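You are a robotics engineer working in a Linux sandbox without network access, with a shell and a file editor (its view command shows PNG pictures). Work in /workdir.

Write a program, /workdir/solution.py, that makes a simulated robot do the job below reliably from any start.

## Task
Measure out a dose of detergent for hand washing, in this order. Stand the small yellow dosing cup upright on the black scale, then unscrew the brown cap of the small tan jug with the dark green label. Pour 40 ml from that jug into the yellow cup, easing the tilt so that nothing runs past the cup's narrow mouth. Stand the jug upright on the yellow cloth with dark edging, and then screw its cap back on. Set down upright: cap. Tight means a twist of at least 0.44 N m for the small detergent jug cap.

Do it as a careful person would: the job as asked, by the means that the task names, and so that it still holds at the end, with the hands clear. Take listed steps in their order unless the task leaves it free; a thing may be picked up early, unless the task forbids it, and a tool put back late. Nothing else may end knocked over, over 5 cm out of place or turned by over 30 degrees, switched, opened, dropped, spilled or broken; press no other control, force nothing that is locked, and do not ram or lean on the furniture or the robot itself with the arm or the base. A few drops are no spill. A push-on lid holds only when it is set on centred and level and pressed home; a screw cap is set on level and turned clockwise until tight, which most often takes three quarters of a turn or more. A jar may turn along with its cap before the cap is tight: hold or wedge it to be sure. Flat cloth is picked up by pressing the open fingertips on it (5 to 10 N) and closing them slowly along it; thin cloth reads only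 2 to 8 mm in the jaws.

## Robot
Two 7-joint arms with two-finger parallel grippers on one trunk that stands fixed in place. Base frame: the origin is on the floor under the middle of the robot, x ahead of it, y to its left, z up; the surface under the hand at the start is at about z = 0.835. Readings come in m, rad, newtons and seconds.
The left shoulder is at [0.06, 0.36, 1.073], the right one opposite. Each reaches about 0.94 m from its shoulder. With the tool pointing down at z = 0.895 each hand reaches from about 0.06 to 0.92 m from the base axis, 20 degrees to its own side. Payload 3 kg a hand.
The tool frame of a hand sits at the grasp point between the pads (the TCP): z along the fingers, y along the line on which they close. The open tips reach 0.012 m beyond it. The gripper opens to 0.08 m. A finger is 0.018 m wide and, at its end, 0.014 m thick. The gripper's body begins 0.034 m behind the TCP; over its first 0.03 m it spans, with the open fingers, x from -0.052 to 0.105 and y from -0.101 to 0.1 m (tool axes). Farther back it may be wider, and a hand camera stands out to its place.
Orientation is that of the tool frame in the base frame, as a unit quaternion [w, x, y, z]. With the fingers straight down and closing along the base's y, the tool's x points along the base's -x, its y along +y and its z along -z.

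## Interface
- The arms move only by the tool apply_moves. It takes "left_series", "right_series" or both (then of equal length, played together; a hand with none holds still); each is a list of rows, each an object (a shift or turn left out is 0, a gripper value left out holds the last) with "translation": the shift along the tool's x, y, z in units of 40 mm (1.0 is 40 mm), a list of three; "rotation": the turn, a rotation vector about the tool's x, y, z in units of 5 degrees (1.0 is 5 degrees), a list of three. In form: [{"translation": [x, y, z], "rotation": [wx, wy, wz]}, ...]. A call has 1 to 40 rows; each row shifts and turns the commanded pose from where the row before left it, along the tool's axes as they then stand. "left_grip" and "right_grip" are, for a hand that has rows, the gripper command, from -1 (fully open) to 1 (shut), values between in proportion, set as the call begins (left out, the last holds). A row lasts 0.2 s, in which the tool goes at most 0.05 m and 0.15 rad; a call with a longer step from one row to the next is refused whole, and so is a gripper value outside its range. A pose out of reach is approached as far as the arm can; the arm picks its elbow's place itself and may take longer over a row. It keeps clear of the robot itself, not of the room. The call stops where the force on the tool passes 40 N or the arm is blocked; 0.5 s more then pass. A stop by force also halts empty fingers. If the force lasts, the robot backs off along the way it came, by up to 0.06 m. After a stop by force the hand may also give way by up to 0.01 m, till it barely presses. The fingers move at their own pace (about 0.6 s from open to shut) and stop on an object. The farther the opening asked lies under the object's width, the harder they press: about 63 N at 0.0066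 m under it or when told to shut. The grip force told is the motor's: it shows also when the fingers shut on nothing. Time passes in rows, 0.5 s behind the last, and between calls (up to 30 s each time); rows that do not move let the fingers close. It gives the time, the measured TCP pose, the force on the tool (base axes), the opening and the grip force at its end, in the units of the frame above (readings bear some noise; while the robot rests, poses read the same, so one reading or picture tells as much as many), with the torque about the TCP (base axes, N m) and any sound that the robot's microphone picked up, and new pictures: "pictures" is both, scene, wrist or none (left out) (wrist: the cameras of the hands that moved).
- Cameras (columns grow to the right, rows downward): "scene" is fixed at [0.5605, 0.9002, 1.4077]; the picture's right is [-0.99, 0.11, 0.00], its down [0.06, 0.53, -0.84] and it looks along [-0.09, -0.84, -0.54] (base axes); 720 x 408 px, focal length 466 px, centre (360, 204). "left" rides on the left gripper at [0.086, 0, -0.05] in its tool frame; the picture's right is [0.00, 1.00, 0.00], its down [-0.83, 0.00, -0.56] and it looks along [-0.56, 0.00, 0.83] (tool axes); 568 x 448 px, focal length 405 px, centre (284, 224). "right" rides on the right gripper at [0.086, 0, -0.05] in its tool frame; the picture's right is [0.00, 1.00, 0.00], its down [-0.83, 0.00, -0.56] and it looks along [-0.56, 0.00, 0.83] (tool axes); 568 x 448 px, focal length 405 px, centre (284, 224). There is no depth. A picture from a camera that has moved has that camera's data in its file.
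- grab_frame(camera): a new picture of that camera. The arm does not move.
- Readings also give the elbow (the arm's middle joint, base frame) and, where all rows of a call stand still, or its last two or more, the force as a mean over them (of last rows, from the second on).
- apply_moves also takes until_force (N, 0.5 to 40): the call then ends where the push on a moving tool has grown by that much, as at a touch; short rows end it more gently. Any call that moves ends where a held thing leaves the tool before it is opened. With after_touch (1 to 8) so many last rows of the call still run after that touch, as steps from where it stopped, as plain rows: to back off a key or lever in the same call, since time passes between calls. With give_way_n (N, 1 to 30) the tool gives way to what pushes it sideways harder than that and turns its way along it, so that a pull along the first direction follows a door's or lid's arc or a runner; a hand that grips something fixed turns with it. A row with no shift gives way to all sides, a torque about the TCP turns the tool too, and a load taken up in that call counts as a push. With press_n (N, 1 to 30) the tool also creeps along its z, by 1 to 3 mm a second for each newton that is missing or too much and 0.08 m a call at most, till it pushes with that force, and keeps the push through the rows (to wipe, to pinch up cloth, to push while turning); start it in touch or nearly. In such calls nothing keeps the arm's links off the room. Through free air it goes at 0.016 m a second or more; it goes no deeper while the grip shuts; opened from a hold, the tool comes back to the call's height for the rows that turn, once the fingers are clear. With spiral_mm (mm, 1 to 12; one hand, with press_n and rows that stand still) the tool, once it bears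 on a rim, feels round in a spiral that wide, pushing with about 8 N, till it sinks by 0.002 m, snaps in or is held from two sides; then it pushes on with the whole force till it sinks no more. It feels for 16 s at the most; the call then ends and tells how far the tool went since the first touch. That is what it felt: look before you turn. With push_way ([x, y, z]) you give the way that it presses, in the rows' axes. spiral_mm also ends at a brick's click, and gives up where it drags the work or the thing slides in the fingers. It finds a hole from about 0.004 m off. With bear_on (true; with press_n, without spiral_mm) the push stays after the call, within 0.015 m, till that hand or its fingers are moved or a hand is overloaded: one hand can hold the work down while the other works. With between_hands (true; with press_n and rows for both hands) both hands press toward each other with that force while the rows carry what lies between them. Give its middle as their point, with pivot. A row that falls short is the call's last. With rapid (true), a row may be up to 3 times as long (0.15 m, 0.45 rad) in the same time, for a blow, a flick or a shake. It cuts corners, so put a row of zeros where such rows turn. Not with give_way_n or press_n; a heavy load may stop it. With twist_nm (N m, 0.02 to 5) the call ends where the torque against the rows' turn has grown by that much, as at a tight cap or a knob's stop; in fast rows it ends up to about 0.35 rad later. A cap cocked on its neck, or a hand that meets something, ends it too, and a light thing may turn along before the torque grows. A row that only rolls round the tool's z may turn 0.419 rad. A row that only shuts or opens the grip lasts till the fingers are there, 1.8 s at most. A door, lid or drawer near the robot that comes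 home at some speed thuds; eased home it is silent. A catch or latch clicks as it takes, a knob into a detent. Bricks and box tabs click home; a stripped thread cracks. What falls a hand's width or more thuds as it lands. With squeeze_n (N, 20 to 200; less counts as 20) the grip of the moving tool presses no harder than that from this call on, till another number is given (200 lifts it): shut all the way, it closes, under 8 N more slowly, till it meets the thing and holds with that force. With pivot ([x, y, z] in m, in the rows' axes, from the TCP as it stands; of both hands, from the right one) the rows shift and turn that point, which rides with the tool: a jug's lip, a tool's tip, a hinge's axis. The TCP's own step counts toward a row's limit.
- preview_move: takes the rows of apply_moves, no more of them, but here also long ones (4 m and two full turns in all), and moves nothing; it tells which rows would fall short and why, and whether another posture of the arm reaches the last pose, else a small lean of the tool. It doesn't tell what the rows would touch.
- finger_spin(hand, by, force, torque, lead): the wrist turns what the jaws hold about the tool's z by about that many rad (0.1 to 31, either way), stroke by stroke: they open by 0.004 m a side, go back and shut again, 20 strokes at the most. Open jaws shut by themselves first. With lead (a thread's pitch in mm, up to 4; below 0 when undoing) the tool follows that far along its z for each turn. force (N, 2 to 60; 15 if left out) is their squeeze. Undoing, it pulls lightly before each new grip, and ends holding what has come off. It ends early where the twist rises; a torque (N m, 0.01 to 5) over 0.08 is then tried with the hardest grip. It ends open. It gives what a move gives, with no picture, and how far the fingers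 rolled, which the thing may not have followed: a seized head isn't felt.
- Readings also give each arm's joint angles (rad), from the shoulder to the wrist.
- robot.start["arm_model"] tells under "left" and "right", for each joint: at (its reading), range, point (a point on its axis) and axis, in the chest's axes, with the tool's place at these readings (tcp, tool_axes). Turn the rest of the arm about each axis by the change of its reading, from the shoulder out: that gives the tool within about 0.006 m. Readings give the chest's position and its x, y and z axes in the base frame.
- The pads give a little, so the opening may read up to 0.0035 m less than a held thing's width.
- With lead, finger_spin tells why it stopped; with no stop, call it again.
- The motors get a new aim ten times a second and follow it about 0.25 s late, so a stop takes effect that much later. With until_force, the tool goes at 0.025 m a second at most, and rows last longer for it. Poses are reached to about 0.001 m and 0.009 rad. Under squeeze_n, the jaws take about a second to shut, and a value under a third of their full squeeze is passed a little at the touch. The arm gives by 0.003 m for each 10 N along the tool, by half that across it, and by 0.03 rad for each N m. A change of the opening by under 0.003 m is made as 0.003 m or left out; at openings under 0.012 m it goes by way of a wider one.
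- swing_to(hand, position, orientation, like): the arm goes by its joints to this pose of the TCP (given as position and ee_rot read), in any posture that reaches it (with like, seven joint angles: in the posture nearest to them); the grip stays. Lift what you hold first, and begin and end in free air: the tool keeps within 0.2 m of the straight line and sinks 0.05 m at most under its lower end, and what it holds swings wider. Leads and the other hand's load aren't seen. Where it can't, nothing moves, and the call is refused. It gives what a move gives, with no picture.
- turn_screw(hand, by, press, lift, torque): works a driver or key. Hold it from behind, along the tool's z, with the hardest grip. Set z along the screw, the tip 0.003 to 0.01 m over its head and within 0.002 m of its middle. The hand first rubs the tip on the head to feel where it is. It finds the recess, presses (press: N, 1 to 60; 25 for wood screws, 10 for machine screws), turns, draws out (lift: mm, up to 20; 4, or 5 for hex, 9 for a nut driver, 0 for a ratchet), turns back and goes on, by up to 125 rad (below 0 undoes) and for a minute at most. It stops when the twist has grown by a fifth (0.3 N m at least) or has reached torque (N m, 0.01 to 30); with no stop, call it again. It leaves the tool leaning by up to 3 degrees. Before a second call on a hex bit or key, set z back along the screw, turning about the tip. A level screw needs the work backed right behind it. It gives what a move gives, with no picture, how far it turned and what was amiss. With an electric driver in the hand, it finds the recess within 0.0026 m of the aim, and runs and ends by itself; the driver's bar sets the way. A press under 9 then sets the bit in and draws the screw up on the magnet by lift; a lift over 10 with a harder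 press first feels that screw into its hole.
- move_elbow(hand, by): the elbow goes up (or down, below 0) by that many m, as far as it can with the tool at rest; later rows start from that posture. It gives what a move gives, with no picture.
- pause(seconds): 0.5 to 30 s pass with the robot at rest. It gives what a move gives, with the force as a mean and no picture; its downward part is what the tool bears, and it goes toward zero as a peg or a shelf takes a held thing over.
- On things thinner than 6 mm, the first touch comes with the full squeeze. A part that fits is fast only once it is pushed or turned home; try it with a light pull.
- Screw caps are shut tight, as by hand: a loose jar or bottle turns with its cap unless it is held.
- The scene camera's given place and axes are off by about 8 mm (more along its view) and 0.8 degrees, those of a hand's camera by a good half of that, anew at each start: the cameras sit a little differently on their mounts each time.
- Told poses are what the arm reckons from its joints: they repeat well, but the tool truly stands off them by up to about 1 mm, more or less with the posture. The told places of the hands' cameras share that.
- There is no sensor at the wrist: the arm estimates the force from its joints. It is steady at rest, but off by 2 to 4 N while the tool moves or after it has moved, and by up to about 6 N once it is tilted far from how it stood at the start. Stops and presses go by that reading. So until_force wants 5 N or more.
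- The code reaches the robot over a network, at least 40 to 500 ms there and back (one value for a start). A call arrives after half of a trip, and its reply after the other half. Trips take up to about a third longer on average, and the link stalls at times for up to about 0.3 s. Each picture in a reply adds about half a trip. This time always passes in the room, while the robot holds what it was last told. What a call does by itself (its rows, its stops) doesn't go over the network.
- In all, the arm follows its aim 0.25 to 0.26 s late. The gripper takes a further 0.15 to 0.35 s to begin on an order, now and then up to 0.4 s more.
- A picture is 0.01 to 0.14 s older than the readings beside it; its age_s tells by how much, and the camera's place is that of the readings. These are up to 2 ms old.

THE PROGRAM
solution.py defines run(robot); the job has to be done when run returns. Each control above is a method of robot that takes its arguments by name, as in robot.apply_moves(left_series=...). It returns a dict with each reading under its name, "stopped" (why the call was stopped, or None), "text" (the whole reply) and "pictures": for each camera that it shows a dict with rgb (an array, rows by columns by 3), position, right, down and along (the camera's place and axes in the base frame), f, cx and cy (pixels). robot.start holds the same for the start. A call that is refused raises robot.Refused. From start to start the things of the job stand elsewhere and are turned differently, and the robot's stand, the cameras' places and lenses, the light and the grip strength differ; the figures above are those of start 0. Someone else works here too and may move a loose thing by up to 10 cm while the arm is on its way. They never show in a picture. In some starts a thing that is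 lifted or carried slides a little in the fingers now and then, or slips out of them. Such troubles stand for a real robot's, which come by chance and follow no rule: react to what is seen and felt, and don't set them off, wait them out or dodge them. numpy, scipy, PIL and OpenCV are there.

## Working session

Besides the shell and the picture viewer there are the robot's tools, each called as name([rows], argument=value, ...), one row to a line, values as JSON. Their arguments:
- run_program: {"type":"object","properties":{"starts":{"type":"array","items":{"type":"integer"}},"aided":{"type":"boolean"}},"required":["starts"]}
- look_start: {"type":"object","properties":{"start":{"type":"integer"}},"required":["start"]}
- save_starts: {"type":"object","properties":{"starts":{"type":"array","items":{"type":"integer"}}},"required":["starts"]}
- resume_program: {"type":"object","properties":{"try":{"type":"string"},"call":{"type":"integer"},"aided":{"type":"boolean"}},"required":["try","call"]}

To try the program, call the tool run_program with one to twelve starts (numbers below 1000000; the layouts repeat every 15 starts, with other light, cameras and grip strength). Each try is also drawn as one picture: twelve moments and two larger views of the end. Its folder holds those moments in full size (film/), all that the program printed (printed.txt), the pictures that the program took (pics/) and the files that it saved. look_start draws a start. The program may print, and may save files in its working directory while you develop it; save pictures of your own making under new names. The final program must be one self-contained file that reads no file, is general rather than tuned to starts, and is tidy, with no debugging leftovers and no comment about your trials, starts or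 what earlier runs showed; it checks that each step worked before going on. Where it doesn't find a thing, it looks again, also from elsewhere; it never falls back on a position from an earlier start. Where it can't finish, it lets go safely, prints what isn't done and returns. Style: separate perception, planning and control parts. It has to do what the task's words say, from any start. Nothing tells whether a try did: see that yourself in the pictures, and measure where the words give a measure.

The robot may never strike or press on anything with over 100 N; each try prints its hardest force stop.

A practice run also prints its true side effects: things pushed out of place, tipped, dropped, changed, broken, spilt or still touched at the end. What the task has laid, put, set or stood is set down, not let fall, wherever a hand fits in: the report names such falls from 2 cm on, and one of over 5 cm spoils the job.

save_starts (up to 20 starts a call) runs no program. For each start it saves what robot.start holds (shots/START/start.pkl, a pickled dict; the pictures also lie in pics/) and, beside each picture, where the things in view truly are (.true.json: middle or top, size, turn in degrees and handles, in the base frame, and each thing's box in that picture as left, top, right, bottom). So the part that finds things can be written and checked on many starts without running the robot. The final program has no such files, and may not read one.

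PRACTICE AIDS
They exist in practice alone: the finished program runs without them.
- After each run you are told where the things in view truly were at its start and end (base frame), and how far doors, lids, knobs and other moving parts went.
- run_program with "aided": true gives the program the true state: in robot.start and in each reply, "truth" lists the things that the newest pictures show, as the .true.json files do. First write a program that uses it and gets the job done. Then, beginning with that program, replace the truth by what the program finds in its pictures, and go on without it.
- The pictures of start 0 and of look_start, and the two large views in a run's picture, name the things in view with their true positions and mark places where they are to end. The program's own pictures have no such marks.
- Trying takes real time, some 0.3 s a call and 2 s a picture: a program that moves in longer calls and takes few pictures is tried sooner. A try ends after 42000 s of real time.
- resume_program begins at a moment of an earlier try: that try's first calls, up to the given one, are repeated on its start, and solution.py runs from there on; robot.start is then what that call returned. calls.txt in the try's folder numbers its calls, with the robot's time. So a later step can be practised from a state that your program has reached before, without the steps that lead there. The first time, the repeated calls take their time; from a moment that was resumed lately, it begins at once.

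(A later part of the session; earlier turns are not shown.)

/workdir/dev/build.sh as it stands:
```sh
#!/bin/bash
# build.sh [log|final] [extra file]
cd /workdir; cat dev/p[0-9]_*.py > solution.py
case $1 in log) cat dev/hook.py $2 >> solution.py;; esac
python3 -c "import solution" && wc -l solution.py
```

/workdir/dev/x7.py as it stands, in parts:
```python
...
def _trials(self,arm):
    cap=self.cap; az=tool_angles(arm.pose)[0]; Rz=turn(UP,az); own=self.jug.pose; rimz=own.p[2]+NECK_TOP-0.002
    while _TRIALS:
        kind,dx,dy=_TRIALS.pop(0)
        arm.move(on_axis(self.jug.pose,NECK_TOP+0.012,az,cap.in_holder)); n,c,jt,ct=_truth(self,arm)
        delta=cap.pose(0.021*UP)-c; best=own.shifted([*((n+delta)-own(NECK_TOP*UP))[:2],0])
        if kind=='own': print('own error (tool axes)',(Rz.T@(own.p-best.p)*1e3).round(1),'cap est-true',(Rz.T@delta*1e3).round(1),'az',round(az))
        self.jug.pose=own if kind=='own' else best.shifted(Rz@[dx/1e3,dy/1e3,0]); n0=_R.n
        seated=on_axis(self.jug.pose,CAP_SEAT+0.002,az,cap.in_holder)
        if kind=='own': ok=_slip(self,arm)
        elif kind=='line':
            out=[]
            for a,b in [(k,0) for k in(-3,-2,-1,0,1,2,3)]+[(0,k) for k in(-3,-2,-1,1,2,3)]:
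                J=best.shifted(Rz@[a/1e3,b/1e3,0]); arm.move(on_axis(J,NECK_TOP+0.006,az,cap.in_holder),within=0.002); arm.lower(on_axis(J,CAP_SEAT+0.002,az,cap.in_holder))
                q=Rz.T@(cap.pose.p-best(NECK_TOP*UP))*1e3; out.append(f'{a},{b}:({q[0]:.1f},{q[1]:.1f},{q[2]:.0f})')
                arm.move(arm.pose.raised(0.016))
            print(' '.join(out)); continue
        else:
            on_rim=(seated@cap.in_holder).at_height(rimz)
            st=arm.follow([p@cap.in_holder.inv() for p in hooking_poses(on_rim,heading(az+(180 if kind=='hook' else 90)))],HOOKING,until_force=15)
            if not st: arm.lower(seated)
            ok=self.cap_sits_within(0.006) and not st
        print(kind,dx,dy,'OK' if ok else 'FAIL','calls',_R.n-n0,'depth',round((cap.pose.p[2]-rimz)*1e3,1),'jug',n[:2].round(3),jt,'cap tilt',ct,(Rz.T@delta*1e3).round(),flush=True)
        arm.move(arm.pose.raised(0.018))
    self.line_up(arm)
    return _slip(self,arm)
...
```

```bash
cd /workdir; cat dev/p7_job.py
```

```text
DOSE_ML, DOSE_SLACK_ML, GRAMS_PER_ML = 40, 3, 1.05
CAP_TWIST = 0.6  # N m, a safe way past tight
THREAD_MM = 3
ATTEMPTS, MOST_POURS = 5, 40


class Job:
    """The steps of the job. Each looks at how things stand, so it can be begun again after a trouble."""

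    def __init__(self, robot):
        self.left, self.right = Arm(robot, "left"), Arm(robot, "right")
        self.scale = Thing("scale", SCALE_LOOK)
        self.jug = Thing("jug", SHUT_JUG_LOOK, SHUT_JUG_GRIP)
        self.cup = Thing("cup", CUP_LOOK, CUP_GRIP, side_lean=86)
        self.cap = Thing("cap", CAP_LOOK, CAP_GRIP, side_lean=97)
        self.cloth, self.cap_is_loose = None, False
        self.reader = DisplayReader()
        self.dosing, self.tilt = None, 0

    # ------------------------------------------------------------------------ making room

    def other_than(self, arm):
        return self.right if arm is self.left else self.left

    def room_for(self, arm, thing):
        """The room that an arm has for handling a thing."""
        things = [self.jug, self.cup] + [self.cap] * (self.cap.located and not self.cap_is_on)
        obstacles = [other.pose(solid(other.shape)) for other in things if other is not thing]
        if self.other_than(arm).held is self.jug:
            obstacles.append(self.other_than(arm).pose(HAND))
        return Room(arm.side, arm.origin, self.scale.pose, obstacles)

    def make_way_for(self, arm):
        """Park the other hand, unless it holds the jug."""
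        if self.other_than(arm).held is not self.jug:
            self.other_than(arm).park()

    def make_ready(self, arm):
        """Give a hand the room to itself, and have it set down what it holds."""
        self.make_way_for(arm)
        if arm.held is self.cap:
            self.set_down(arm, self.places_for(self.cap)[-1])
        elif arm.held:
            arm.put_down()

    # ------------------------------------------------------------------------ looking

    def search(self, arm, name, last, finder):
        """Look about the place where a thing was last, then along the counter. Gives the find and the pictures."""
        self.make_ready(arm)
        for place in ([last.p, last.p] if last else []) + SEARCH_PLACES[arm.side]:
            views = [arm.look_from(pose) for pose in looks_around(arm.side, place)]
            found = finder(views, place, 0.2)
            if found:
                return found, views
        raise Trouble(f"the {name} wasn't found")

    def seek(self, arm, thing):
        thing.pose, views = self.search(arm, thing.name, thing.pose, lambda views, *area: find(views, thing, *area))
        thing.located = True
        return views

    def seek_cloth(self):
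        self.cloth, views = self.search(self.right, "cloth", self.cloth, find_cloth)
        return views

    def locate(self, arm, thing):
        """Make sure that a thing's pose is known; the scale is checked in the same pictures as the cup."""
        if not thing.located:
            views = self.seek(arm, thing)
            if thing is self.cup and views[1].shows(self.scale.pose(PAN_AT), 80) and not self.recognise(views, self.scale):
                self.seek(arm, self.scale)
        if thing is self.jug and thing.pose.lean > 20:
            raise Trouble("the jug doesn't stand upright")

    @staticmethod
    def recognise(views, thing):
        """Make a thing's pose exact; gives whether it is seen about where it should be."""
        lies = 20 < thing.pose.lean < 160
        seen = confirm(views, thing.look, thing.pose, LIES_ANYHOW if lies else level_spread(thing, thing.pose))
        thing.pose, thing.located = seen or thing.pose, seen is not None
        return thing.located

    def close_in(self, arm, thing, plan):
        """Go toward a grip and keep looking at the thing on the way. Gives the last stretch, for the thing as it then lies."""
        self.make_ready(arm)
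        for _ in range(4):
            self.locate(arm, thing)
            hovers, stretch = ([thing.pose.inv() @ pose for pose in poses] for poses in plan())
            for hover in hovers:
                (arm.travel if hover is hovers[0] else arm.move)(thing.pose @ hover)
                if not self.recognise([arm.look()], thing):
                    break
            else:
                return [thing.pose @ pose for pose in stretch]
            arm.withdraw()
        raise Trouble(f"the {thing.name} couldn't be made out from near by")

    def look_at_neck(self, arm):
        """Make the jug's pose exact, and that of the cap if it sits on the neck."""
        jug, cap = self.jug, self.cap
        self.make_ready(arm)
        views = [arm.look_from(pose) for pose in looks_at_neck(arm.side, jug.pose)]
        on_neck = confirm(views, CAP_LOOK, jug.pose @ Pose(CAP_SEAT * UP), SITS_ON_NECK)
        if on_neck:
            cap.pose, cap.located = on_neck, True
            for view in views:
                view.cover(CAP, on_neck)
        elif self.cap_is_on:
            cap.located = False
        seen = confirm(views, OPEN_JUG_LOOK, jug.pose, STANDS_LEANING)
        if seen is None:
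            self.release_jug()
            raise Trouble("the jug isn't where it should be")
        jug.pose, jug.located = seen, True
        self.note_cap(on_neck is not None)

    @property
    def cap_is_on(self):
        return self.jug.look is SHUT_JUG_LOOK

    def note_cap(self, is_on):
        self.jug.look, self.jug.grip = (SHUT_JUG_LOOK, SHUT_JUG_GRIP) if is_on else (OPEN_JUG_LOOK, OPEN_JUG_GRIP)

    def cap_sits_within(self, height):
        """Whether the cap was seen level on the neck, at most this far above its seat."""
        on_jug = self.jug.pose.inv() @ self.cap.pose
        return on_jug.p[2] < CAP_SEAT + height and on_jug.lean < 8

    # ------------------------------------------------------------------------ handling the cup and the cap

    def places_for(self, thing):
        return cap_places(self.scale.pose, self.cloth) if thing is self.cap else [Pose(self.scale.pose(PAN_AT))]

    def is_in_place(self, thing):
        return any(stands_at(thing.pose, place) for place in self.places_for(thing))

    def hand_for_cap(self):
        """The right hand, unless the left gets at the cap much better."""
        right, left = (plan_pick(self.cap, self.room_for(arm, self.cap))[1] for arm in (self.right, self.left))
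        return self.left if left + 4 < right else self.right

    def fetch(self, arm, thing):
        def plan():
            grip, cost = plan_pick(thing, self.room_for(arm, thing))
            if cost == np.inf:
                thing.located = False
                raise Trouble(f"the {thing.name} is where the hand can't get at it")
            return approach_along(grip)

        arm.take(thing, self.close_in(arm, thing, plan), thing.grip)

    def set_down(self, arm, place):
        thing, room = arm.held, self.room_for(arm, arm.held)
        put = plan_put(thing, place, room)
        arm.carry(put.raised(0.015), room)
        if abs(tool_angles(put)[1] - 90) < 25:
            arm.lower(put, force=5)
        else:
            arm.ease_to(put.raised(0.001))
        thing.located = False
        arm.withdraw()

    def stand(self, arm, thing):
        """Have the cup or the cap upright in its place, from wherever and however it lies."""
        for _ in range(5):
            if not thing.holder:
                self.locate(arm, thing)
                if self.is_in_place(thing):
                    return
                self.fetch(self.hand_for_cap() if thing is self.cap else arm, thing)
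            self.set_down(thing.holder, self.places_for(thing)[-1])
        raise Trouble(f"the {thing.name} wouldn't stay upright in its place")

    # ------------------------------------------------------------------------ handling the jug

    def jug_stands_at(self, place):
        return stands_at(self.jug.pose, place, 0.02) and abs(wrap(self.jug.pose.yaw - place.yaw)) < 8

    def bring_jug_to(self, place):
        """Carry and turn the jug by its top, in as many goes as the wrist needs."""
        left, jug = self.left, self.jug
        for _ in range(4):
            if self.jug_stands_at(place):
                return
            left.take(jug, self.close_in(left, jug, lambda: approach_along(plan_top_grip(jug, place, self.room_for(left, jug)))), jug.grip)
            azimuth = tool_angles(left.pose)[0]
            swing = jug_swing(azimuth, jug.pose, place)
            turning = [on_axis(place, jug.grip.z, azimuth + share * swing) for share in (0, 0.5, 1)]
            level = max(left.pose.p[2], turning[0].p[2]) + 0.036
            left.move(left.pose.at_height(level), turning[0].at_height(level), *(pose.raised(0.02) for pose in turning[1:]), pace=CARRY)
            left.lower(turning[-1], force=7)
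            left.withdraw()
            jug.pose = standing(jug.pose.p, place.p[2], jug.pose.yaw)
        raise Trouble("the jug couldn't be turned into place")

    def hold_jug(self, place=None):
        """Have the jug in the left hand by its flanks: at this place, or else wherever the hand can get at them."""
        left, jug = self.left, self.jug

        def is_ready():
            return self.jug_stands_at(place) if place else flanks_are_open(jug.pose, self.room_for(left, jug))

        for _ in range(4):
            if left.grip is FLANK_GRIP:
                return
            self.make_ready(left)
            self.locate(left, jug)
            if not is_ready():
                self.bring_jug_to(place or opening_place(self.scale.pose, self.cloth))
            way = self.close_in(left, jug, lambda: approach_flanks(jug.pose))
            if is_ready():
                left.take(jug, way, FLANK_GRIP)
        raise Trouble("the jug didn't stay where it could be held")

    def release_jug(self):
        self.make_way_for(self.left)
        self.left.withdraw()
        self.jug.located = False

    def carry_jug(self, goal, height):
        """Carry the jug by its flanks till it hangs this far above a goal."""
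        self.make_way_for(self.left)
        route = [*jug_route(self.jug.pose, goal, self.cup.pose), goal.raised(height)]
        self.left.move(*(pose @ self.jug.in_holder.inv() for pose in route), pace=BRIMFUL)

    def lift_jug_aside(self):
        self.hold_jug()
        place = waiting_place(self.scale.pose)
        if self.jug.pose.gap(place.raised(0.018))[0] > 0.01:
            self.carry_jug(place, 0.018)

    def tilt_to(self, *tilts):
        """Go through tilts. They go on from the goal of the last call, so that small steps add up."""
        left = self.left
        poses = [pouring_tool(tilt, self.cup.pose, self.scale.pose, self.jug.in_holder) for tilt in tilt_steps([self.tilt, *tilts])]
        start, self.tilt = left.goal if self.tilt and left.pose.gap(left.goal)[0] < 0.008 else left.pose, tilts[-1]
        stopped = left.follow(poses, TILTING, start)
        if stopped or left.pose.gap(left.goal)[0] > 0.008:
            self.tilt = self.jug.pose.lean
            raise Trouble(f"the jug didn't follow its tilt. {stopped}")

    # ------------------------------------------------------------------------ pouring

    def take_up_watch(self):
        """Put the right camera where it reads the scale."""
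        for pose in watching_poses(self.scale.pose):
            with suppress(FellShort):
                self.right.travel(pose.shifted([-0.02, -0.1, 0]))
                self.right.move(pose)
            if self.reader.read(self.right.look(), self.scale.pose) is not None:
                return
        self.scale.located = self.cup.located = False
        raise Trouble("the display can't be read")

    def weigh(self):
        """The weight once it has stopped rising, and the last picture."""
        last = None
        for _ in range(8):
            view = self.right.look()
            weight = self.reader.read(view, self.scale.pose)
            if None not in (weight, last) and last - weight in (0, 1):
                return weight, view
            last = weight
            self.left.wait(1.5)
        raise Trouble("the display doesn't come to rest")

    def aim_holds(self, view):
        """Whether the cup stands where it did and the jug sits in the jaws as it did; if it has slid, that is noted."""
        cup = confirm([view], CUP_LOOK, self.cup.pose, STANDS_ROUND)
        if cup is None or cup.apart(self.cup.pose) > 0.012:
            self.cup.located = False
            raise Trouble("the cup isn't seen where it was put")
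        jug = confirm([view], OPEN_JUG_LOOK, self.jug.pose, IN_JAWS, self.left.pose)
        if jug is None or np.linalg.norm(jug(POUR_POINT) - self.jug.pose(POUR_POINT)) < 0.007 and jug.gap(self.jug.pose)[1] < 2.5:
            return True
        self.jug.pose = jug
        return False

    def pour_stream(self):
        """Ease the tilt up till the dose is near or something is amiss, then tilt back till the stream stops."""
        dosing = self.dosing
        dosing.fall_back()
        while dosing.wants_stream:
            self.tilt_to(dosing.next_tilt())
            view = self.right.look()
            weight = self.reader.read(view, self.scale.pose)
            if not dosing.is_plausible(weight):
                break
            dosing.note(weight)
            if dosing.wants_stream and not self.aim_holds(view):
                break
        self.tilt_to(dosing.rest_tilt)

    def pour_dose(self):
        """Pour by stream and by dips, and weigh after each."""
        weight, view = self.weigh()
        dosing = self.dosing = self.dosing or Dosing(DOSE_ML * GRAMS_PER_ML, weight)
        dosing.note(weight, at_rest=True)
        for _ in range(MOST_POURS):
            if dosing.is_over:
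                return
            if not self.aim_holds(view):
                dosing.fall_back()
            if dosing.wants_stream:
                self.pour_stream()
                weight, view = self.weigh()
                dosing.note(weight, at_rest=True)
            else:
                self.tilt_to(*dosing.next_dip())
                weight, view = self.weigh()
                dosing.note_dip(weight)
        raise Trouble("the pour doesn't get on")

    # ------------------------------------------------------------------------ handling the cap on the neck

    def grip_cap_on_neck(self):
        crown = Pose(self.cap.pose(CAP_GRIP.z * UP), self.jug.pose.R)
        self.right.shut_on("cap", approach_along(on_axis(crown, 0, 5))[1], SHUT_JUG_GRIP)

    def take_cap_off(self):
        """Unscrew the cap, unless it only sits on the neck, and lift it clear with a light pull."""
        right, cap = self.right, self.cap
        self.grip_cap_on_neck()
        if not (self.cap_is_loose or any("come off" in right.spin(-9, torque=1.5, lead_mm=-THREAD_MM) for _ in range(3))):
            self.cap_is_loose = True
            raise Trouble("the cap won't turn any farther")
        self.cap_is_loose = True
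        cap.pose = right.pose @ Pose(CAP_GRIP.z * UP, tool_axes(0))
        right.note_hold(cap, CAP_GRIP)
        right.play([{}], right_grip=1, squeeze_n=CAP_GRIP.squeeze)
        if not right.ease_to(backed_off(right.pose, 0.014), force=12):
            self.cap_is_loose = False
            right.withdraw()
            raise Trouble("the cap still hangs on the neck")
        self.note_cap(False)

    def line_up(self, arm):
        """See the jug and the cap above it in one picture, and note if either has shifted."""
        view = arm.look()
        jug = confirm([view], OPEN_JUG_LOOK, self.jug.pose, STANDS_TURNED)
        if jug is None:
            self.jug.located = False
            raise Trouble("the jug isn't seen under the cap")
        view.covered.clear()
        for thing, seen in ((self.jug, jug), (self.cap, confirm([view], CAP_LOOK, self.cap.pose, STANDS_ROUND))):
            if seen and seen.apart(thing.pose) > 0.0035:
                thing.pose = seen

    def slip_cap_over_neck(self, arm):
        """Lower the cap from just over the neck; if it lands on the rim, hook it on, from one side after another. Gives whether it is on."""
        cap, azimuth = self.cap, tool_angles(arm.pose)[0]
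        seated = on_axis(self.jug.pose, CAP_SEAT + 0.002, azimuth, cap.in_holder)
        arm.move(on_axis(self.jug.pose, NECK_TOP + 0.006, azimuth, cap.in_holder), within=0.002)
        arm.lower(seated)
        on_rim = (seated @ cap.in_holder).at_height(cap.pose.p[2])
        for side in (180, 90, 270):
            if self.cap_sits_within(0.006):
                break
            way = [pose @ cap.in_holder.inv() for pose in hooking_poses(on_rim, heading(azimuth + side))]
            if arm.follow(way, HOOKING, until_force=15):
                arm.move(arm.pose.raised(0.015))
            else:
                arm.lower(seated)
        return self.cap_sits_within(0.006)

    def set_cap_on_neck(self, arm):
        above = on_axis(self.jug.pose, NECK_TOP + 0.012, tool_angles(arm.pose)[0], self.cap.in_holder)
        arm.carry(above, self.room_for(arm, self.cap))
        self.line_up(arm)
        if not self.slip_cap_over_neck(arm):
            self.jug.located = False
            raise Trouble("the cap doesn't go onto the neck")
        self.cap_is_loose = True
        self.note_cap(True)
        arm.withdraw()

    def tighten_cap(self):
        self.grip_cap_on_neck()
        self.cap_is_loose = False
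        self.right.play([{}] * 3, press_n=8)
        if not any("rose to the torque" in self.right.spin(12, CAP_TWIST, THREAD_MM) for _ in range(3)):
            raise Trouble("the cap doesn't get tight")
        self.right.withdraw()

    def see_cap_on_neck(self):
        self.look_at_neck(self.right)
        if not self.cap_is_on:
            raise Trouble("the cap isn't seen on the neck")

    # ------------------------------------------------------------------------ the steps

    def survey(self):
        views = []
        for arm in (self.right, self.left):
            self.make_way_for(arm)
            own = [arm.look_from(camera_at(*spot)) for spot in OVERVIEW[arm.side]]
            arm.camera.calibrate(own)
            views += own
        for thing in (self.scale, self.jug, self.cup):
            thing.pose = find(views, thing, *WORKSPACE)
            thing.located = thing.pose is not None
            if not thing.located:
                self.seek(self.left, thing)
        self.left.origin = self.right.origin = beside_scale(self.scale.pose, 0, 0).p
        self.cloth = find_cloth(views, *WORKSPACE)
        if self.cloth is None:
            self.seek_cloth()

    def cup_onto_scale(self):
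        self.stand(self.left, self.cup)

    def unscrew(self):
        """The cap is set down behind the jug, which then stands between it and the counter's edge."""
        if not self.right.held:
            self.hold_jug(opening_place(self.scale.pose, self.cloth))
            self.look_at_neck(self.right)
            if self.cap_is_on:
                self.take_cap_off()
            elif not self.cap_is_loose:
                self.note_cap(True)
                raise Trouble("the cap isn't seen on the jug")
        if self.right.held:
            self.set_down(self.right, self.places_for(self.cap)[0])

    def stand_cap(self):
        self.lift_jug_aside()
        self.stand(self.right, self.cap)
        self.lift_jug_aside()

    def pour(self):
        for thing in (self.scale, self.cup):
            self.locate(self.right, thing)
        self.cup_onto_scale()
        self.lift_jug_aside()
        self.left.raise_elbow()
        self.tilt_to(Dosing.FIRST_TILT)
        self.take_up_watch()
        self.pour_dose()
        self.tilt_to(0)
        self.dosing.note(self.weigh()[0], at_rest=True)
        if self.dosing.poured < (DOSE_ML - DOSE_SLACK_ML) * GRAMS_PER_ML:
            raise Trouble(f"only {self.dosing.poured} g have come out")

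    def jug_onto_cloth(self):
        """While the jug hangs aside, it is made sure where the cloth lies and that the cap is out of the way."""
        self.lift_jug_aside()
        views = self.seek_cloth()
        if not self.cap_is_on:
            self.recognise(views, self.cap)
            self.stand_cap()
        place = resting_place(self.cloth)
        self.carry_jug(place, 0.018)
        self.left.lower(place @ self.jug.in_holder.inv(), force=7)
        self.left.withdraw()
        self.look_at_neck(self.left)
        if not self.jug_stands_at(place):
            raise Trouble("the jug didn't stand upright on the cloth")

    def cap_onto_jug(self):
        """Have the cap on the neck, and the jug on the cloth. To right a cap that has fallen, the jug is lifted away again."""
        left, cap = self.left, self.cap
        self.locate(left, self.jug)
        if not cap.located:
            self.look_at_neck(self.right if left.held else left)
        if not (self.cap_is_on or cap.holder):
            self.locate(left, cap)
        if not (self.jug_stands_at(resting_place(self.cloth)) and (self.cap_is_on or cap.holder or self.is_in_place(cap))):
            self.jug_onto_cloth()
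        if not self.cap_is_on:
            if not cap.holder:
                self.fetch(left, cap)
            self.set_cap_on_neck(cap.holder)

    def screw_cap_on(self):
        self.cap_onto_jug()
        self.hold_jug()
        self.see_cap_on_neck()
        if not self.jug_stands_at(resting_place(self.cloth)):
            raise Trouble("the jug has left its place on the cloth")
        if self.cap_sits_within(0.008):
            self.tighten_cap()
            self.see_cap_on_neck()
            if self.cap_sits_within(0.004):
                return
        self.take_cap_off()
        raise Trouble("the cap sat askew")

    def check_result(self):
        """See with free hands that jug and cup stand as they should, and put them right if they don't."""
        self.release_jug()
        self.locate(self.left, self.jug)
        self.bring_jug_to(resting_place(self.cloth))
        self.cup.located = False
        self.cup_onto_scale()

    # ------------------------------------------------------------------------ troubles

    def recover(self):
        """Bring the hands to a state from which any step can begin."""
        if self.left.grip is FLANK_GRIP and self.tilt:
            self.tilt_to(0)
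        self.tilt = 0
        if self.left.held is self.jug and self.left.grip is not FLANK_GRIP:
            self.left.put_down()
            self.jug.located = False
        if not self.right.held:
            self.right.withdraw()
        if not self.left.held:
            self.make_way_for(self.left)
            self.left.withdraw()

    def attempt(self, step):
        """Do a step, with new tries after troubles; gives whether it is done."""
        for count in range(ATTEMPTS):
            try:
                if count:
                    self.recover()
                step()
                return True
            except Trouble as trouble:
                print(f"Trouble: {trouble}")
        return False

    def let_go(self):
        """Set down whatever is still held, and take the hands away."""
        with suppress(Trouble):
            self.recover()
        for arm in (self.left, self.right):
            with suppress(Trouble):
                self.make_ready(arm)
            with suppress(Trouble):
                arm.put_down()
                arm.park()


def run(robot):
    job = Job(robot)
    to_do = {
        "find the things": job.survey,
        "stand the cup on the scale": job.cup_onto_scale,
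        "unscrew the cap": job.unscrew,
        "set the cap down upright": job.stand_cap,
        f"pour {DOSE_ML} ml": job.pour,
        "stand the jug on the cloth": job.jug_onto_cloth,
        "screw the cap back on": job.screw_cap_on,
        "check the result": job.check_result,
    }
    for name, step in list(to_do.items()):
        if not job.attempt(step):
            break
        del to_do[name]
    job.let_go()
    if job.dosing:
        poured = job.dosing.poured / GRAMS_PER_ML
        print(f"The scale shows {job.dosing.poured} g more than with the empty cup: {poured:.1f} ml.")
        if poured > DOSE_ML + DOSE_SLACK_ML:
            to_do[f"keep the dose to {DOSE_ML} ml"] = None
    print("Not done: " + "; ".join(to_do) + "." if to_do else "The job is done.")
```

```bash
cd /workdir; cat /tmp/m7.py 2>/dev/null; cat dev/hook.py; grep -n "def hooking_poses" -A22 dev/p5_plan.py; cat dev/p6_ctl.py
```

```text
import sys; sys.path.insert(0,'/workdir/dev')
exec(open('/workdir/dev/mock.py').read().replace("if __name__=='__main__'","if 0"))
_am=Mock.apply_moves
def am(s,**k):
    if k.get('until_force')==15: s.rim=0
    return _am(s,**k)
Mock.apply_moves=am
if len(sys.argv)>1:
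    class _R:
        n=0; truth={}
    exec(open('/workdir/dev/x7.py').read())
    def _truth(self,arm): return M.o['jug'](0.088*UP),M.o['cap'](0.021*UP),1,1
for n in (3,10):
    Mock.rim=2; go(n)


# ---- dev hook
import pickle as _pk, traceback as _tb
_LOG=dict(views=[],events=[],calls=[]); _T={}
def _note(r):
    if isinstance(r.get('truth'),list):
        return {t['name']:t for t in r['truth'] if t['name'] in('dosing cap','small detergent jug','small detergent jug cap','powder scale','microfibre cloth')}
    return {}
def _where(n=3): return [f.name for f in _tb.extract_stack() if f.filename.endswith('solution.py') and f.name not in('<module>','<listcomp>','<genexpr>','<lambda>','run','attempt','_where','_lookh','g','f','confirm','find','_check','command','play','follow')][-n:]
class _Rob:
    def __init__(s,r): s._r=r; s.start=r.start; s.Refused=r.Refused; s.n=0; s.t=0
    def __getattr__(s,name):
        def f(**k):
            r=getattr(s._r,name)(**k); s.n+=1; s.t=r.get('t',s.t)
            s.truth=_note(r); _T.update(s.truth)
            _LOG['calls'].append((s.n,name,{a:(len(b) if a.endswith('series') else b) for a,b in k.items()},{**{a:b for a,b in r.items() if a not in('pictures','truth','text')},'where':_where(9)}))
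            odd={a:b for a,b in r.items() if 'sound' in a or 'hear' in a}
            if odd or (r.get('stopped') and 'until_force' not in k and name!='finger_spin'): print('  call',s.n,name,r.get('t'),r.get('stopped'),odd,_where())
            return r
        return f
_look=Arm.look
def _lookh(self):
    self._id=len(_LOG['views'])
    v=_look(self); v.id=self._id; v.truth=self.robot.truth
    _LOG['views'].append(dict(side=self.side,gap=v.gap,truth=v.truth,call=self.robot.n,step=_where(9),readings={a:b for a,b in self.readings.items() if a not in('pictures','truth','text')},covered=v.covered))
    return v
Arm.look=_lookh
def _name(look): return [n for n in('CUP_LOOK','CAP_LOOK','OPEN_JUG_LOOK','SHUT_JUG_LOOK','SCALE_LOOK') if globals()[n] is look][0]
_MID={'CUP_LOOK':('dosing cap',[0,0,.0285]),'CAP_LOOK':('small detergent jug cap',[0,0,.021]),'SCALE_LOOK':('powder scale',[.085,0,.009])}
def _check(kind,name,views,r,args):
    ids=[getattr(v,'id',len(_LOG['views'])) for v in views]
    _LOG['events'].append((kind,name,ids,[(x.p,x.R) if isinstance(x,Pose) else x for x in args],r and (r.p,r.R),_where(9)))
    T={}
    for v in views: T.update(getattr(v,'truth',None) or _R.truth)
    key,mid=_MID.get(name,('small detergent jug',[.018,0,.088])); t=T.get(key)
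    if r is None: print('  none:',kind,name,'v',ids[-1],_where(2),t and (t['centre'],t['tilt'])); return
    if t is None: return
    e=(r(np.array(mid))-t['centre'])*1e3; ey=0 if name[:3] in('CUP','CAP') or t['tilt']>20 else wrap(r.yaw-t['yaw']-90*('SCALE' in name))
    if np.linalg.norm(e)>(7 if 'aim_holds' in _where(9) else 3.5) or abs(ey)>4 or abs(r.lean-t['tilt'])>5: print('  off:',kind,name,'v',ids[-1],e.round(1).tolist(),round(float(ey),1),'lean',round(float(r.lean),1),t['tilt'],_where(2))
_find,_confirm,_fc=find,confirm,find_cloth
def find(views,thing,*a):
    r=_find(views,thing,*a); _check('find',_name(thing.look),views,r,a); return r
def confirm(views,look,*a):
    r=_confirm(views,look,*a); _check('confirm',_name(look),views,r,a); return r
def find_cloth(views,*a):
    r=_fc(views,*a); t=_T.get('microfibre cloth'); _LOG['events'].append(('cloth','cloth',[v.id for v in views],a,r and (r.p,cv2.convexHull(r.points[:,:2].astype(np.float32))),_where(9)))
    if r is None or t and np.linalg.norm((r.p-t['centre'])[:2]-[-.02,.014])>0.006: print('  cloth',r and r.p.round(3),t and t['centre'])
    return r
_read=DisplayReader.read
def _readh(self,view,scale):
    r=_read(self,view,scale); _LOG.setdefault('reads',[]).append((view.id,r,_J.tilt,_R.t,(scale.p,scale.R))); return r
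DisplayReader.read=_readh
_cal=Camera.calibrate
def _calh(self,views):
    r=_cal(self,views); _LOG.setdefault('cams',{})[_LOG['views'][views[0].id]['side']]=(self.mount.p,self.mount.R,self.white); return r
Camera.calibrate=_calh
_att=Job.attempt
def _atth(self,step):
    global _J; _J=self
    r=_att(self,step); _LOG.setdefault('steps',[]).append((step.__name__,_R.n,_R.t)); return r
Job.attempt=_atth
_run=run
def run(robot):
    global _R; _R=_Rob(robot)
    try: _run(_R)
    finally:
        _pk.dump(_LOG,open('log.pkl','wb')); print('steps',[(n,round(t)) for _,n,t in _LOG.get('steps',[])])
272:def hooking_poses(on_rim, way):
273-    """Poses that bring the cap over a neck that is some millimetres off: tipped, hooked behind the rim, drawn across and levelled."""
274-    stations = ((0.007, 0.01, 18), (0.007, 0.001, 18), (-0.0045, 0.001, 18), (-0.0045, -0.004, 0), (0, -0.005, 0))
275-    return [Pose(on_rim.p + ahead * way + up * UP, turn(np.cross(UP, way), tip) @ on_rim.R) for ahead, up, tip in stations]
276-
277-
278-def jug_swing(azimuth, jug, goal):
279-    """Of the jug's turn to a goal, either way round, the part that the left wrist can make from this azimuth."""
280-    wanted, azimuth = wrap(goal.yaw - jug.yaw), unwrapped(azimuth, *azimuth_range("left", jug))
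281-    swings = [np.clip(azimuth + way, *azimuth_range("left", goal)) - azimuth for way in (wanted, wanted - np.copysign(360, wanted))]
282-    return min(swings, key=lambda swing: abs(wrap(wanted - swing)))
283-
284-
285-def plan_top_grip(jug, goal, room):
286-    """Tool pose that takes the jug by its top so that the wrist can then turn it to its goal."""
287-    def cost(azimuth):
288-        wanted = goal.yaw - jug.pose.yaw
289-        swing = jug_swing(azimuth, jug.pose, goal)
290-        strain = abs(swing) + max(abs(azimuth + 45), abs(azimuth + swing + 45))
291-        return room.crowding(on_axis(jug.pose, jug.grip.z, azimuth)) + abs(wrap(wanted - swing)) / 15 + strain / 200
292-
293-    return on_axis(jug.pose, jug.grip.z, min(np.arange(*azimuth_range("left", jug.pose), 10), key=cost))
294-


# ============================================================================ control

# A pace: metres and degrees a row at the most, and whether to ease in and out.
Pace = namedtuple("Pace", "step angle eased")
FREE, NEAR = Pace(0.045, 8, False), Pace(0.02, 6, False)
TOUCH, HOOKING = Pace(0.004, 1, False), Pace(0.003, 3, False)
CARRY, BRIMFUL, TILTING = Pace(0.03, 8, True), Pace(0.025, 4, True), Pace(0.03, 8, False)
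WRIST_MIDDLE = -0.785  # rad, the middle of the last joint's range
WRIST_SENSE = {"left": -1, "right": 1}  # how that joint runs as the tool rolls


class Trouble(Exception):
    """Something didn't work out; the step may be tried again."""


class FellShort(Trouble):
    """A hand didn't get to its goal."""


class Arm:
    """One arm with its gripper and its camera."""

    def __init__(self, robot, side):
        self.robot, self.side, self.readings = robot, side, robot.start
        self.camera = Camera()
        self.goal = self.pose  # of the last rows
        self.origin = np.array([*WORKSPACE[0], COUNTER_Z])  # of the clutter
        self.held = self.grip = self.held_gap = None

    def reading(self, name):
        return self.readings[f"{self.side}_{name}"]

    @property
    def pose(self):
        return Pose(self.reading("position"), Rotation.from_quat(np.roll(self.reading("ee_rot"), -1)).as_matrix())

    @property
    def gap(self):
        return self.reading("finger_gap")

    def command(self, control, **arguments):
        """Call the robot, and make sure that what is held is still there."""
        try:
            self.readings = getattr(self.robot, control)(**arguments)
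        except self.robot.Refused as refusal:
            raise Trouble(f"the robot refused {control}: {refusal}")
        stopped = self.readings["stopped"] or ""
        if self.held and (self.gap < self.held_gap - 0.008 or f"({self.side} hand): the held thing left" in stopped):
            lost = self.held
            self.note_hold(None)
            lost.located = False
            raise Trouble(f"the {lost.name} slipped out of the {self.side} hand")
        return stopped

    def play(self, rows, **options):
        """Play rows, as far as the arm reaches; gives why they were stopped, if they were."""
        for first in range(0, len(rows), 40):
            stopped = self.command("apply_moves", **{f"{self.side}_series": rows[first:first + 40]}, **options)
            if stopped or any("out of reach" in name for name in self.readings):
                return stopped
        return ""

    def follow(self, poses, pace, start=None, unwind=None, **options):
        """Go through poses in straight lines. On the line to the pose unwind, the wrist rolls toward its middle."""
        rows, self.goal = [], poses[-1]
        for here, there in zip([start or self.pose, *poses], poses):
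            rows += rows_between(here, there, pace, self.roll_to_middle(there) if there is unwind else 0)
        return self.play(rows, **options)

    def roll_to_middle(self, goal):
        """The tool's roll in rad that would leave the wrist in the middle of its range at this goal."""
        sweep = wrap(bearing(goal.p - SHOULDERS[self.side]) - bearing(self.pose.p - SHOULDERS[self.side]))
        return np.radians(sweep) * goal.R[2, 2] - WRIST_SENSE[self.side] * (self.reading("joint angles")[6] - WRIST_MIDDLE)

    def move(self, *poses, pace=NEAR, within=0.004, unwind=None):
        """Go through poses and make sure of the last."""
        for _ in range(3):
            stopped = self.follow(poses, pace, unwind=unwind)
            distance, angle = self.pose.gap(poses[-1])
            if distance < within and angle < 2 or stopped or distance > 0.02 or angle > 10:
                break
            poses, pace, unwind = poses[-1:], NEAR, None
        if distance > 0.006 or angle > 3:
            raise FellShort(f"the {self.side} hand stopped {1000 * distance:.0f} mm and {angle:.0f} degrees short. {stopped}")

    def free(self, pose):
        return in_free_room(self.side, pose, self.origin)

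    def raise_elbow(self):
        self.command("move_elbow", hand=self.side, by=0.15)

    def travel(self, goal):
        """Go to a pose by way of the free room over the things. An elbow that has sagged is raised, to keep the forearm off them."""
        if self.pose.gap(goal)[0] < 0.004 and self.pose.gap(goal)[1] < 2:
            return
        if self.reading("elbow")[2] < wrist_and_elbow(self.side, self.pose)[1][2] - 0.05 and not is_low(self.pose):
            self.raise_elbow()
        over = self.free(goal)
        self.move(self.free(self.pose), over, goal, pace=CARRY if self.held else FREE, unwind=over)

    def carry(self, goal, room):
        """Bring what is held to a pose: as low as there is room, so that it has little way to fall if it slips."""
        route = low_route(self.held, goal, room, self.roll_to_middle(goal))
        if route:
            self.move(*route, goal, pace=CARRY, unwind=route[-1])
        else:
            self.travel(goal)

    def park(self):
        self.travel(PARKED[self.side])

    def wait(self, seconds):
        self.command("pause", seconds=seconds)

    def look(self):
        """A picture from here. It also tells if a held thing has slid in the jaws; what that hides is disregarded."""
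        view = View(self.robot.grab_frame(camera=self.side)["pictures"][self.side], self.camera, self.gap)
        if self.held:
            seen = confirm([view], self.held.look, self.held.pose, IN_JAWS, self.pose)
            if seen and has_slid(seen, self.held.pose):
                self.held.pose = seen
            view.cover(self.held.shape, self.held.pose)
        return view

    def look_from(self, pose):
        """A picture from this pose, or from as near to it as the arm gets."""
        with suppress(FellShort):
            self.travel(self.free(pose))
        return self.look()

    def ease_to(self, pose, force=8):
        """Go slowly over a stretch that has to be free; gives whether it was."""
        for _ in range(2):
            self.follow([pose], TOUCH, until_force=force)
            if self.pose.gap(pose)[0] < 0.004:
                return True
        return False

    def lower(self, onto, force=6):
        """Go down to a pose, and past it if need be, till what is held bears on something. An early stop is tested anew."""
        for again in range(5):
            before = self.pose
            if not self.follow([onto.raised(-0.025)], TOUCH, until_force=force):
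                break
            if self.pose.p[2] < onto.p[2] + 0.004 or again and self.pose.gap(before)[0] < 0.003:
                return
        raise Trouble(f"the {self.held.name} found nothing to stand on")

    def shut_on(self, name, way, grip):
        """Go the last stretch to a grip and shut the jaws."""
        if len(way) > 1:
            self.move(*way[:-1], within=0.002)
        if not self.ease_to(way[-1]):
            raise Trouble(f"the {self.side} hand met something on its way to the {name}")
        self.play([{}], **{f"{self.side}_grip": 1}, squeeze_n=grip.squeeze)
        if not grip.narrowest < self.gap < grip.widest:
            raise Trouble(f"the {self.side} jaws shut to {1000 * self.gap:.0f} mm, which isn't the {name}")

    def take(self, thing, way, grip):
        thing.located = False
        self.shut_on(thing.name, way, grip)
        thing.located = True
        self.note_hold(thing, grip)

    def note_hold(self, thing, grip=None):
        if self.held:
            self.held.pass_to(None)
        self.held, self.grip, self.held_gap = thing, grip, self.gap
        if thing:
            thing.pass_to(self)

    def open(self):
        self.note_hold(None)
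        if self.gap < 0.075:
            self.play([{}], **{f"{self.side}_grip": -1})

    def withdraw(self):
        """Let go, draw back along the fingers and rise into the free room."""
        self.open()
        if is_low(self.pose):
            azimuth, dip = tool_angles(self.pose)
            back = backed_off(self.pose, 0.07)
            if self.follow([back, self.free(Pose(back.p, tool_axes(azimuth, np.clip(dip, 65, 115))))], NEAR):
                raise Trouble(f"the {self.side} hand met something as it withdrew")

    def put_down(self):
        """Set what is held on whatever is under it."""
        if self.held:
            self.lower(self.pose.raised(COUNTER_Z - self.held.pose.p[2]))
        self.withdraw()

    def spin(self, by_rad, torque, lead_mm):
        return self.command("finger_spin", hand=self.side, by=by_rad, force=60, torque=torque, lead=lead_mm)
```

```bash
cd /workdir; sed -i 's/_truth(/_jc(/g' dev/x7.py; sed -i 's/def _truth/def _jc/' /tmp/m7.py; grep -n "_jc" dev/x7.py /tmp/m7.py; dev/build.sh final; timeout 500 python3 /tmp/m7.py x 2>&1 | tail -50; dev/build.sh log dev/x7.py
```

```text
dev/x7.py:9:def _jc(self,arm):
dev/x7.py:16:        arm.move(on_axis(self.jug.pose,NECK_TOP+0.012,az,cap.in_holder)); n,c,jt,ct=_jc(self,arm)
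/tmp/m7.py:12:    def _jc(self,arm): return M.o['jug'](0.088*UP),M.o['cap'](0.021*UP),1,1
1871 solution.py
== start 3 ()
own error (tool axes) [-0. -0.  0.] cap est-true [0. 0. 0.] az -120
Traceback (most recent call last):
  File "/tmp/m7.py", line 14, in <module>
    Mock.rim=2; go(n)
                ~~^^^
  File "<string>", line 171, in go
  File "/workdir/dev/p7_job.py", line 552, in run
    if not job.attempt(step):
           ~~~~~~~~~~~^^^^^^
  File "/workdir/dev/p7_job.py", line 521, in attempt
    step()
    ~~~~^^
  File "/workdir/dev/p7_job.py", line 478, in screw_cap_on
    self.cap_onto_jug()
    ~~~~~~~~~~~~~~~~~^^
  File "/workdir/dev/p7_job.py", line 475, in cap_onto_jug
    self.set_cap_on_neck(cap.holder)
    ~~~~~~~~~~~~~~~~~~~~^^^^^^^^^^^^
  File "/workdir/dev/p7_job.py", line 373, in set_cap_on_neck
    if not self.slip_cap_over_neck(arm):
           ~~~~~~~~~~~~~~~~~~~~~~~^^^^^
  File "<string>", line 34, in _trials
TypeError: go.<locals>.<lambda>() got an unexpected keyword argument 'flush'
1978 solution.py
```

```bash
cd /workdir; sed -i 's/,flush=True//' dev/x7.py; dev/build.sh final; timeout 500 python3 /tmp/m7.py x 2>&1 | tail -50; dev/build.sh log dev/x7.py
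```

```text
1871 solution.py
== start 3 ()
own error (tool axes) [-0. -0.  0.] cap est-true [0. 0. 0.] az -120
own 0 0 OK calls 0 depth -7.6 jug [0.586 0.029] 1 cap tilt 1 [0. 0. 0.]
hook 0 0 OK calls 0 depth -7.6 jug [0.586 0.029] 1 cap tilt 1 [0. 0. 0.]
hook 4 0 OK calls 0 depth -7.6 jug [0.586 0.029] 1 cap tilt 1 [0. 0. 0.]
hook -4 0 OK calls 0 depth -7.6 jug [0.586 0.029] 1 cap tilt 1 [0. 0. 0.]
hook 0 3 OK calls 0 depth -7.6 jug [0.586 0.029] 1 cap tilt 1 [0. 0. 0.]
hook 0 -3 OK calls 0 depth -7.6 jug [0.586 0.029] 1 cap tilt 1 [0. 0. 0.]
hook 3 3 OK calls 0 depth -7.6 jug [0.586 0.029] 1 cap tilt 1 [0. 0. 0.]
hook -3 -3 OK calls 0 depth -7.6 jug [0.586 0.029] 1 cap tilt 1 [0. 0. 0.]
hook -3 3 OK calls 0 depth -7.6 jug [0.586 0.029] 1 cap tilt 1 [0. 0. 0.]
hook 3 -3 OK calls 0 depth -7.6 jug [0.586 0.029] 1 cap tilt 1 [0. 0. 0.]
side 3 0 OK calls 0 depth -7.6 jug [0.586 0.029] 1 cap tilt 1 [0. 0. 0.]
side -3 3 OK calls 0 depth -7.6 jug [0.586 0.029] 1 cap tilt 1 [0. 0. 0.]
-3,0:(-3.0,-0.0,-10) -2,0:(-2.0,0.0,-10) -1,0:(-1.0,-0.0,-10) 0,0:(-0.0,0.0,-10) 1,0:(1.0,0.0,-10) 2,0:(2.0,-0.0,-10) 3,0:(3.0,0.0,-10) 0,-3:(-0.0,-3.0,-10) 0,-2:(0.0,-2.0,-10) 0,-1:(0.0,-1.0,-10) 0,1:(-0.0,1.0,-10) 0,2:(0.0,2.0,-10) 0,3:(0.0,3.0,-10)
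hook 0 4.5 OK calls 0 depth -7.6 jug [0.586 0.029] 1 cap tilt 1 [0. 0. 0.]
hook 0 -4.5 OK calls 0 depth -7.6 jug [0.586 0.029] 1 cap tilt 1 [0. 0. 0.]
hook 6 0 OK calls 0 depth -7.6 jug [0.586 0.029] 1 cap tilt 1 [0. 0. 0.]
hook -6 0 OK calls 0 depth -7.6 jug [0.586 0.029] 1 cap tilt 1 [0. 0. 0.]
   end t 449 calls 200 pics 36 ml 0 cap tight margins {'left': 0.54, 'right': 0.45} hands 0.024 jug-cloth [-0.015 -0.001  0.012] cup [-0.  0.  0.] 0
== start 10 ()
   end t 273 calls 96 pics 36 ml 0 cap tight margins {'left': 0.43, 'right': 0.45} hands 0.024 jug-cloth [-0.015 -0.001  0.012] cup [0. 0. 0.] 0
1978 solution.py
```

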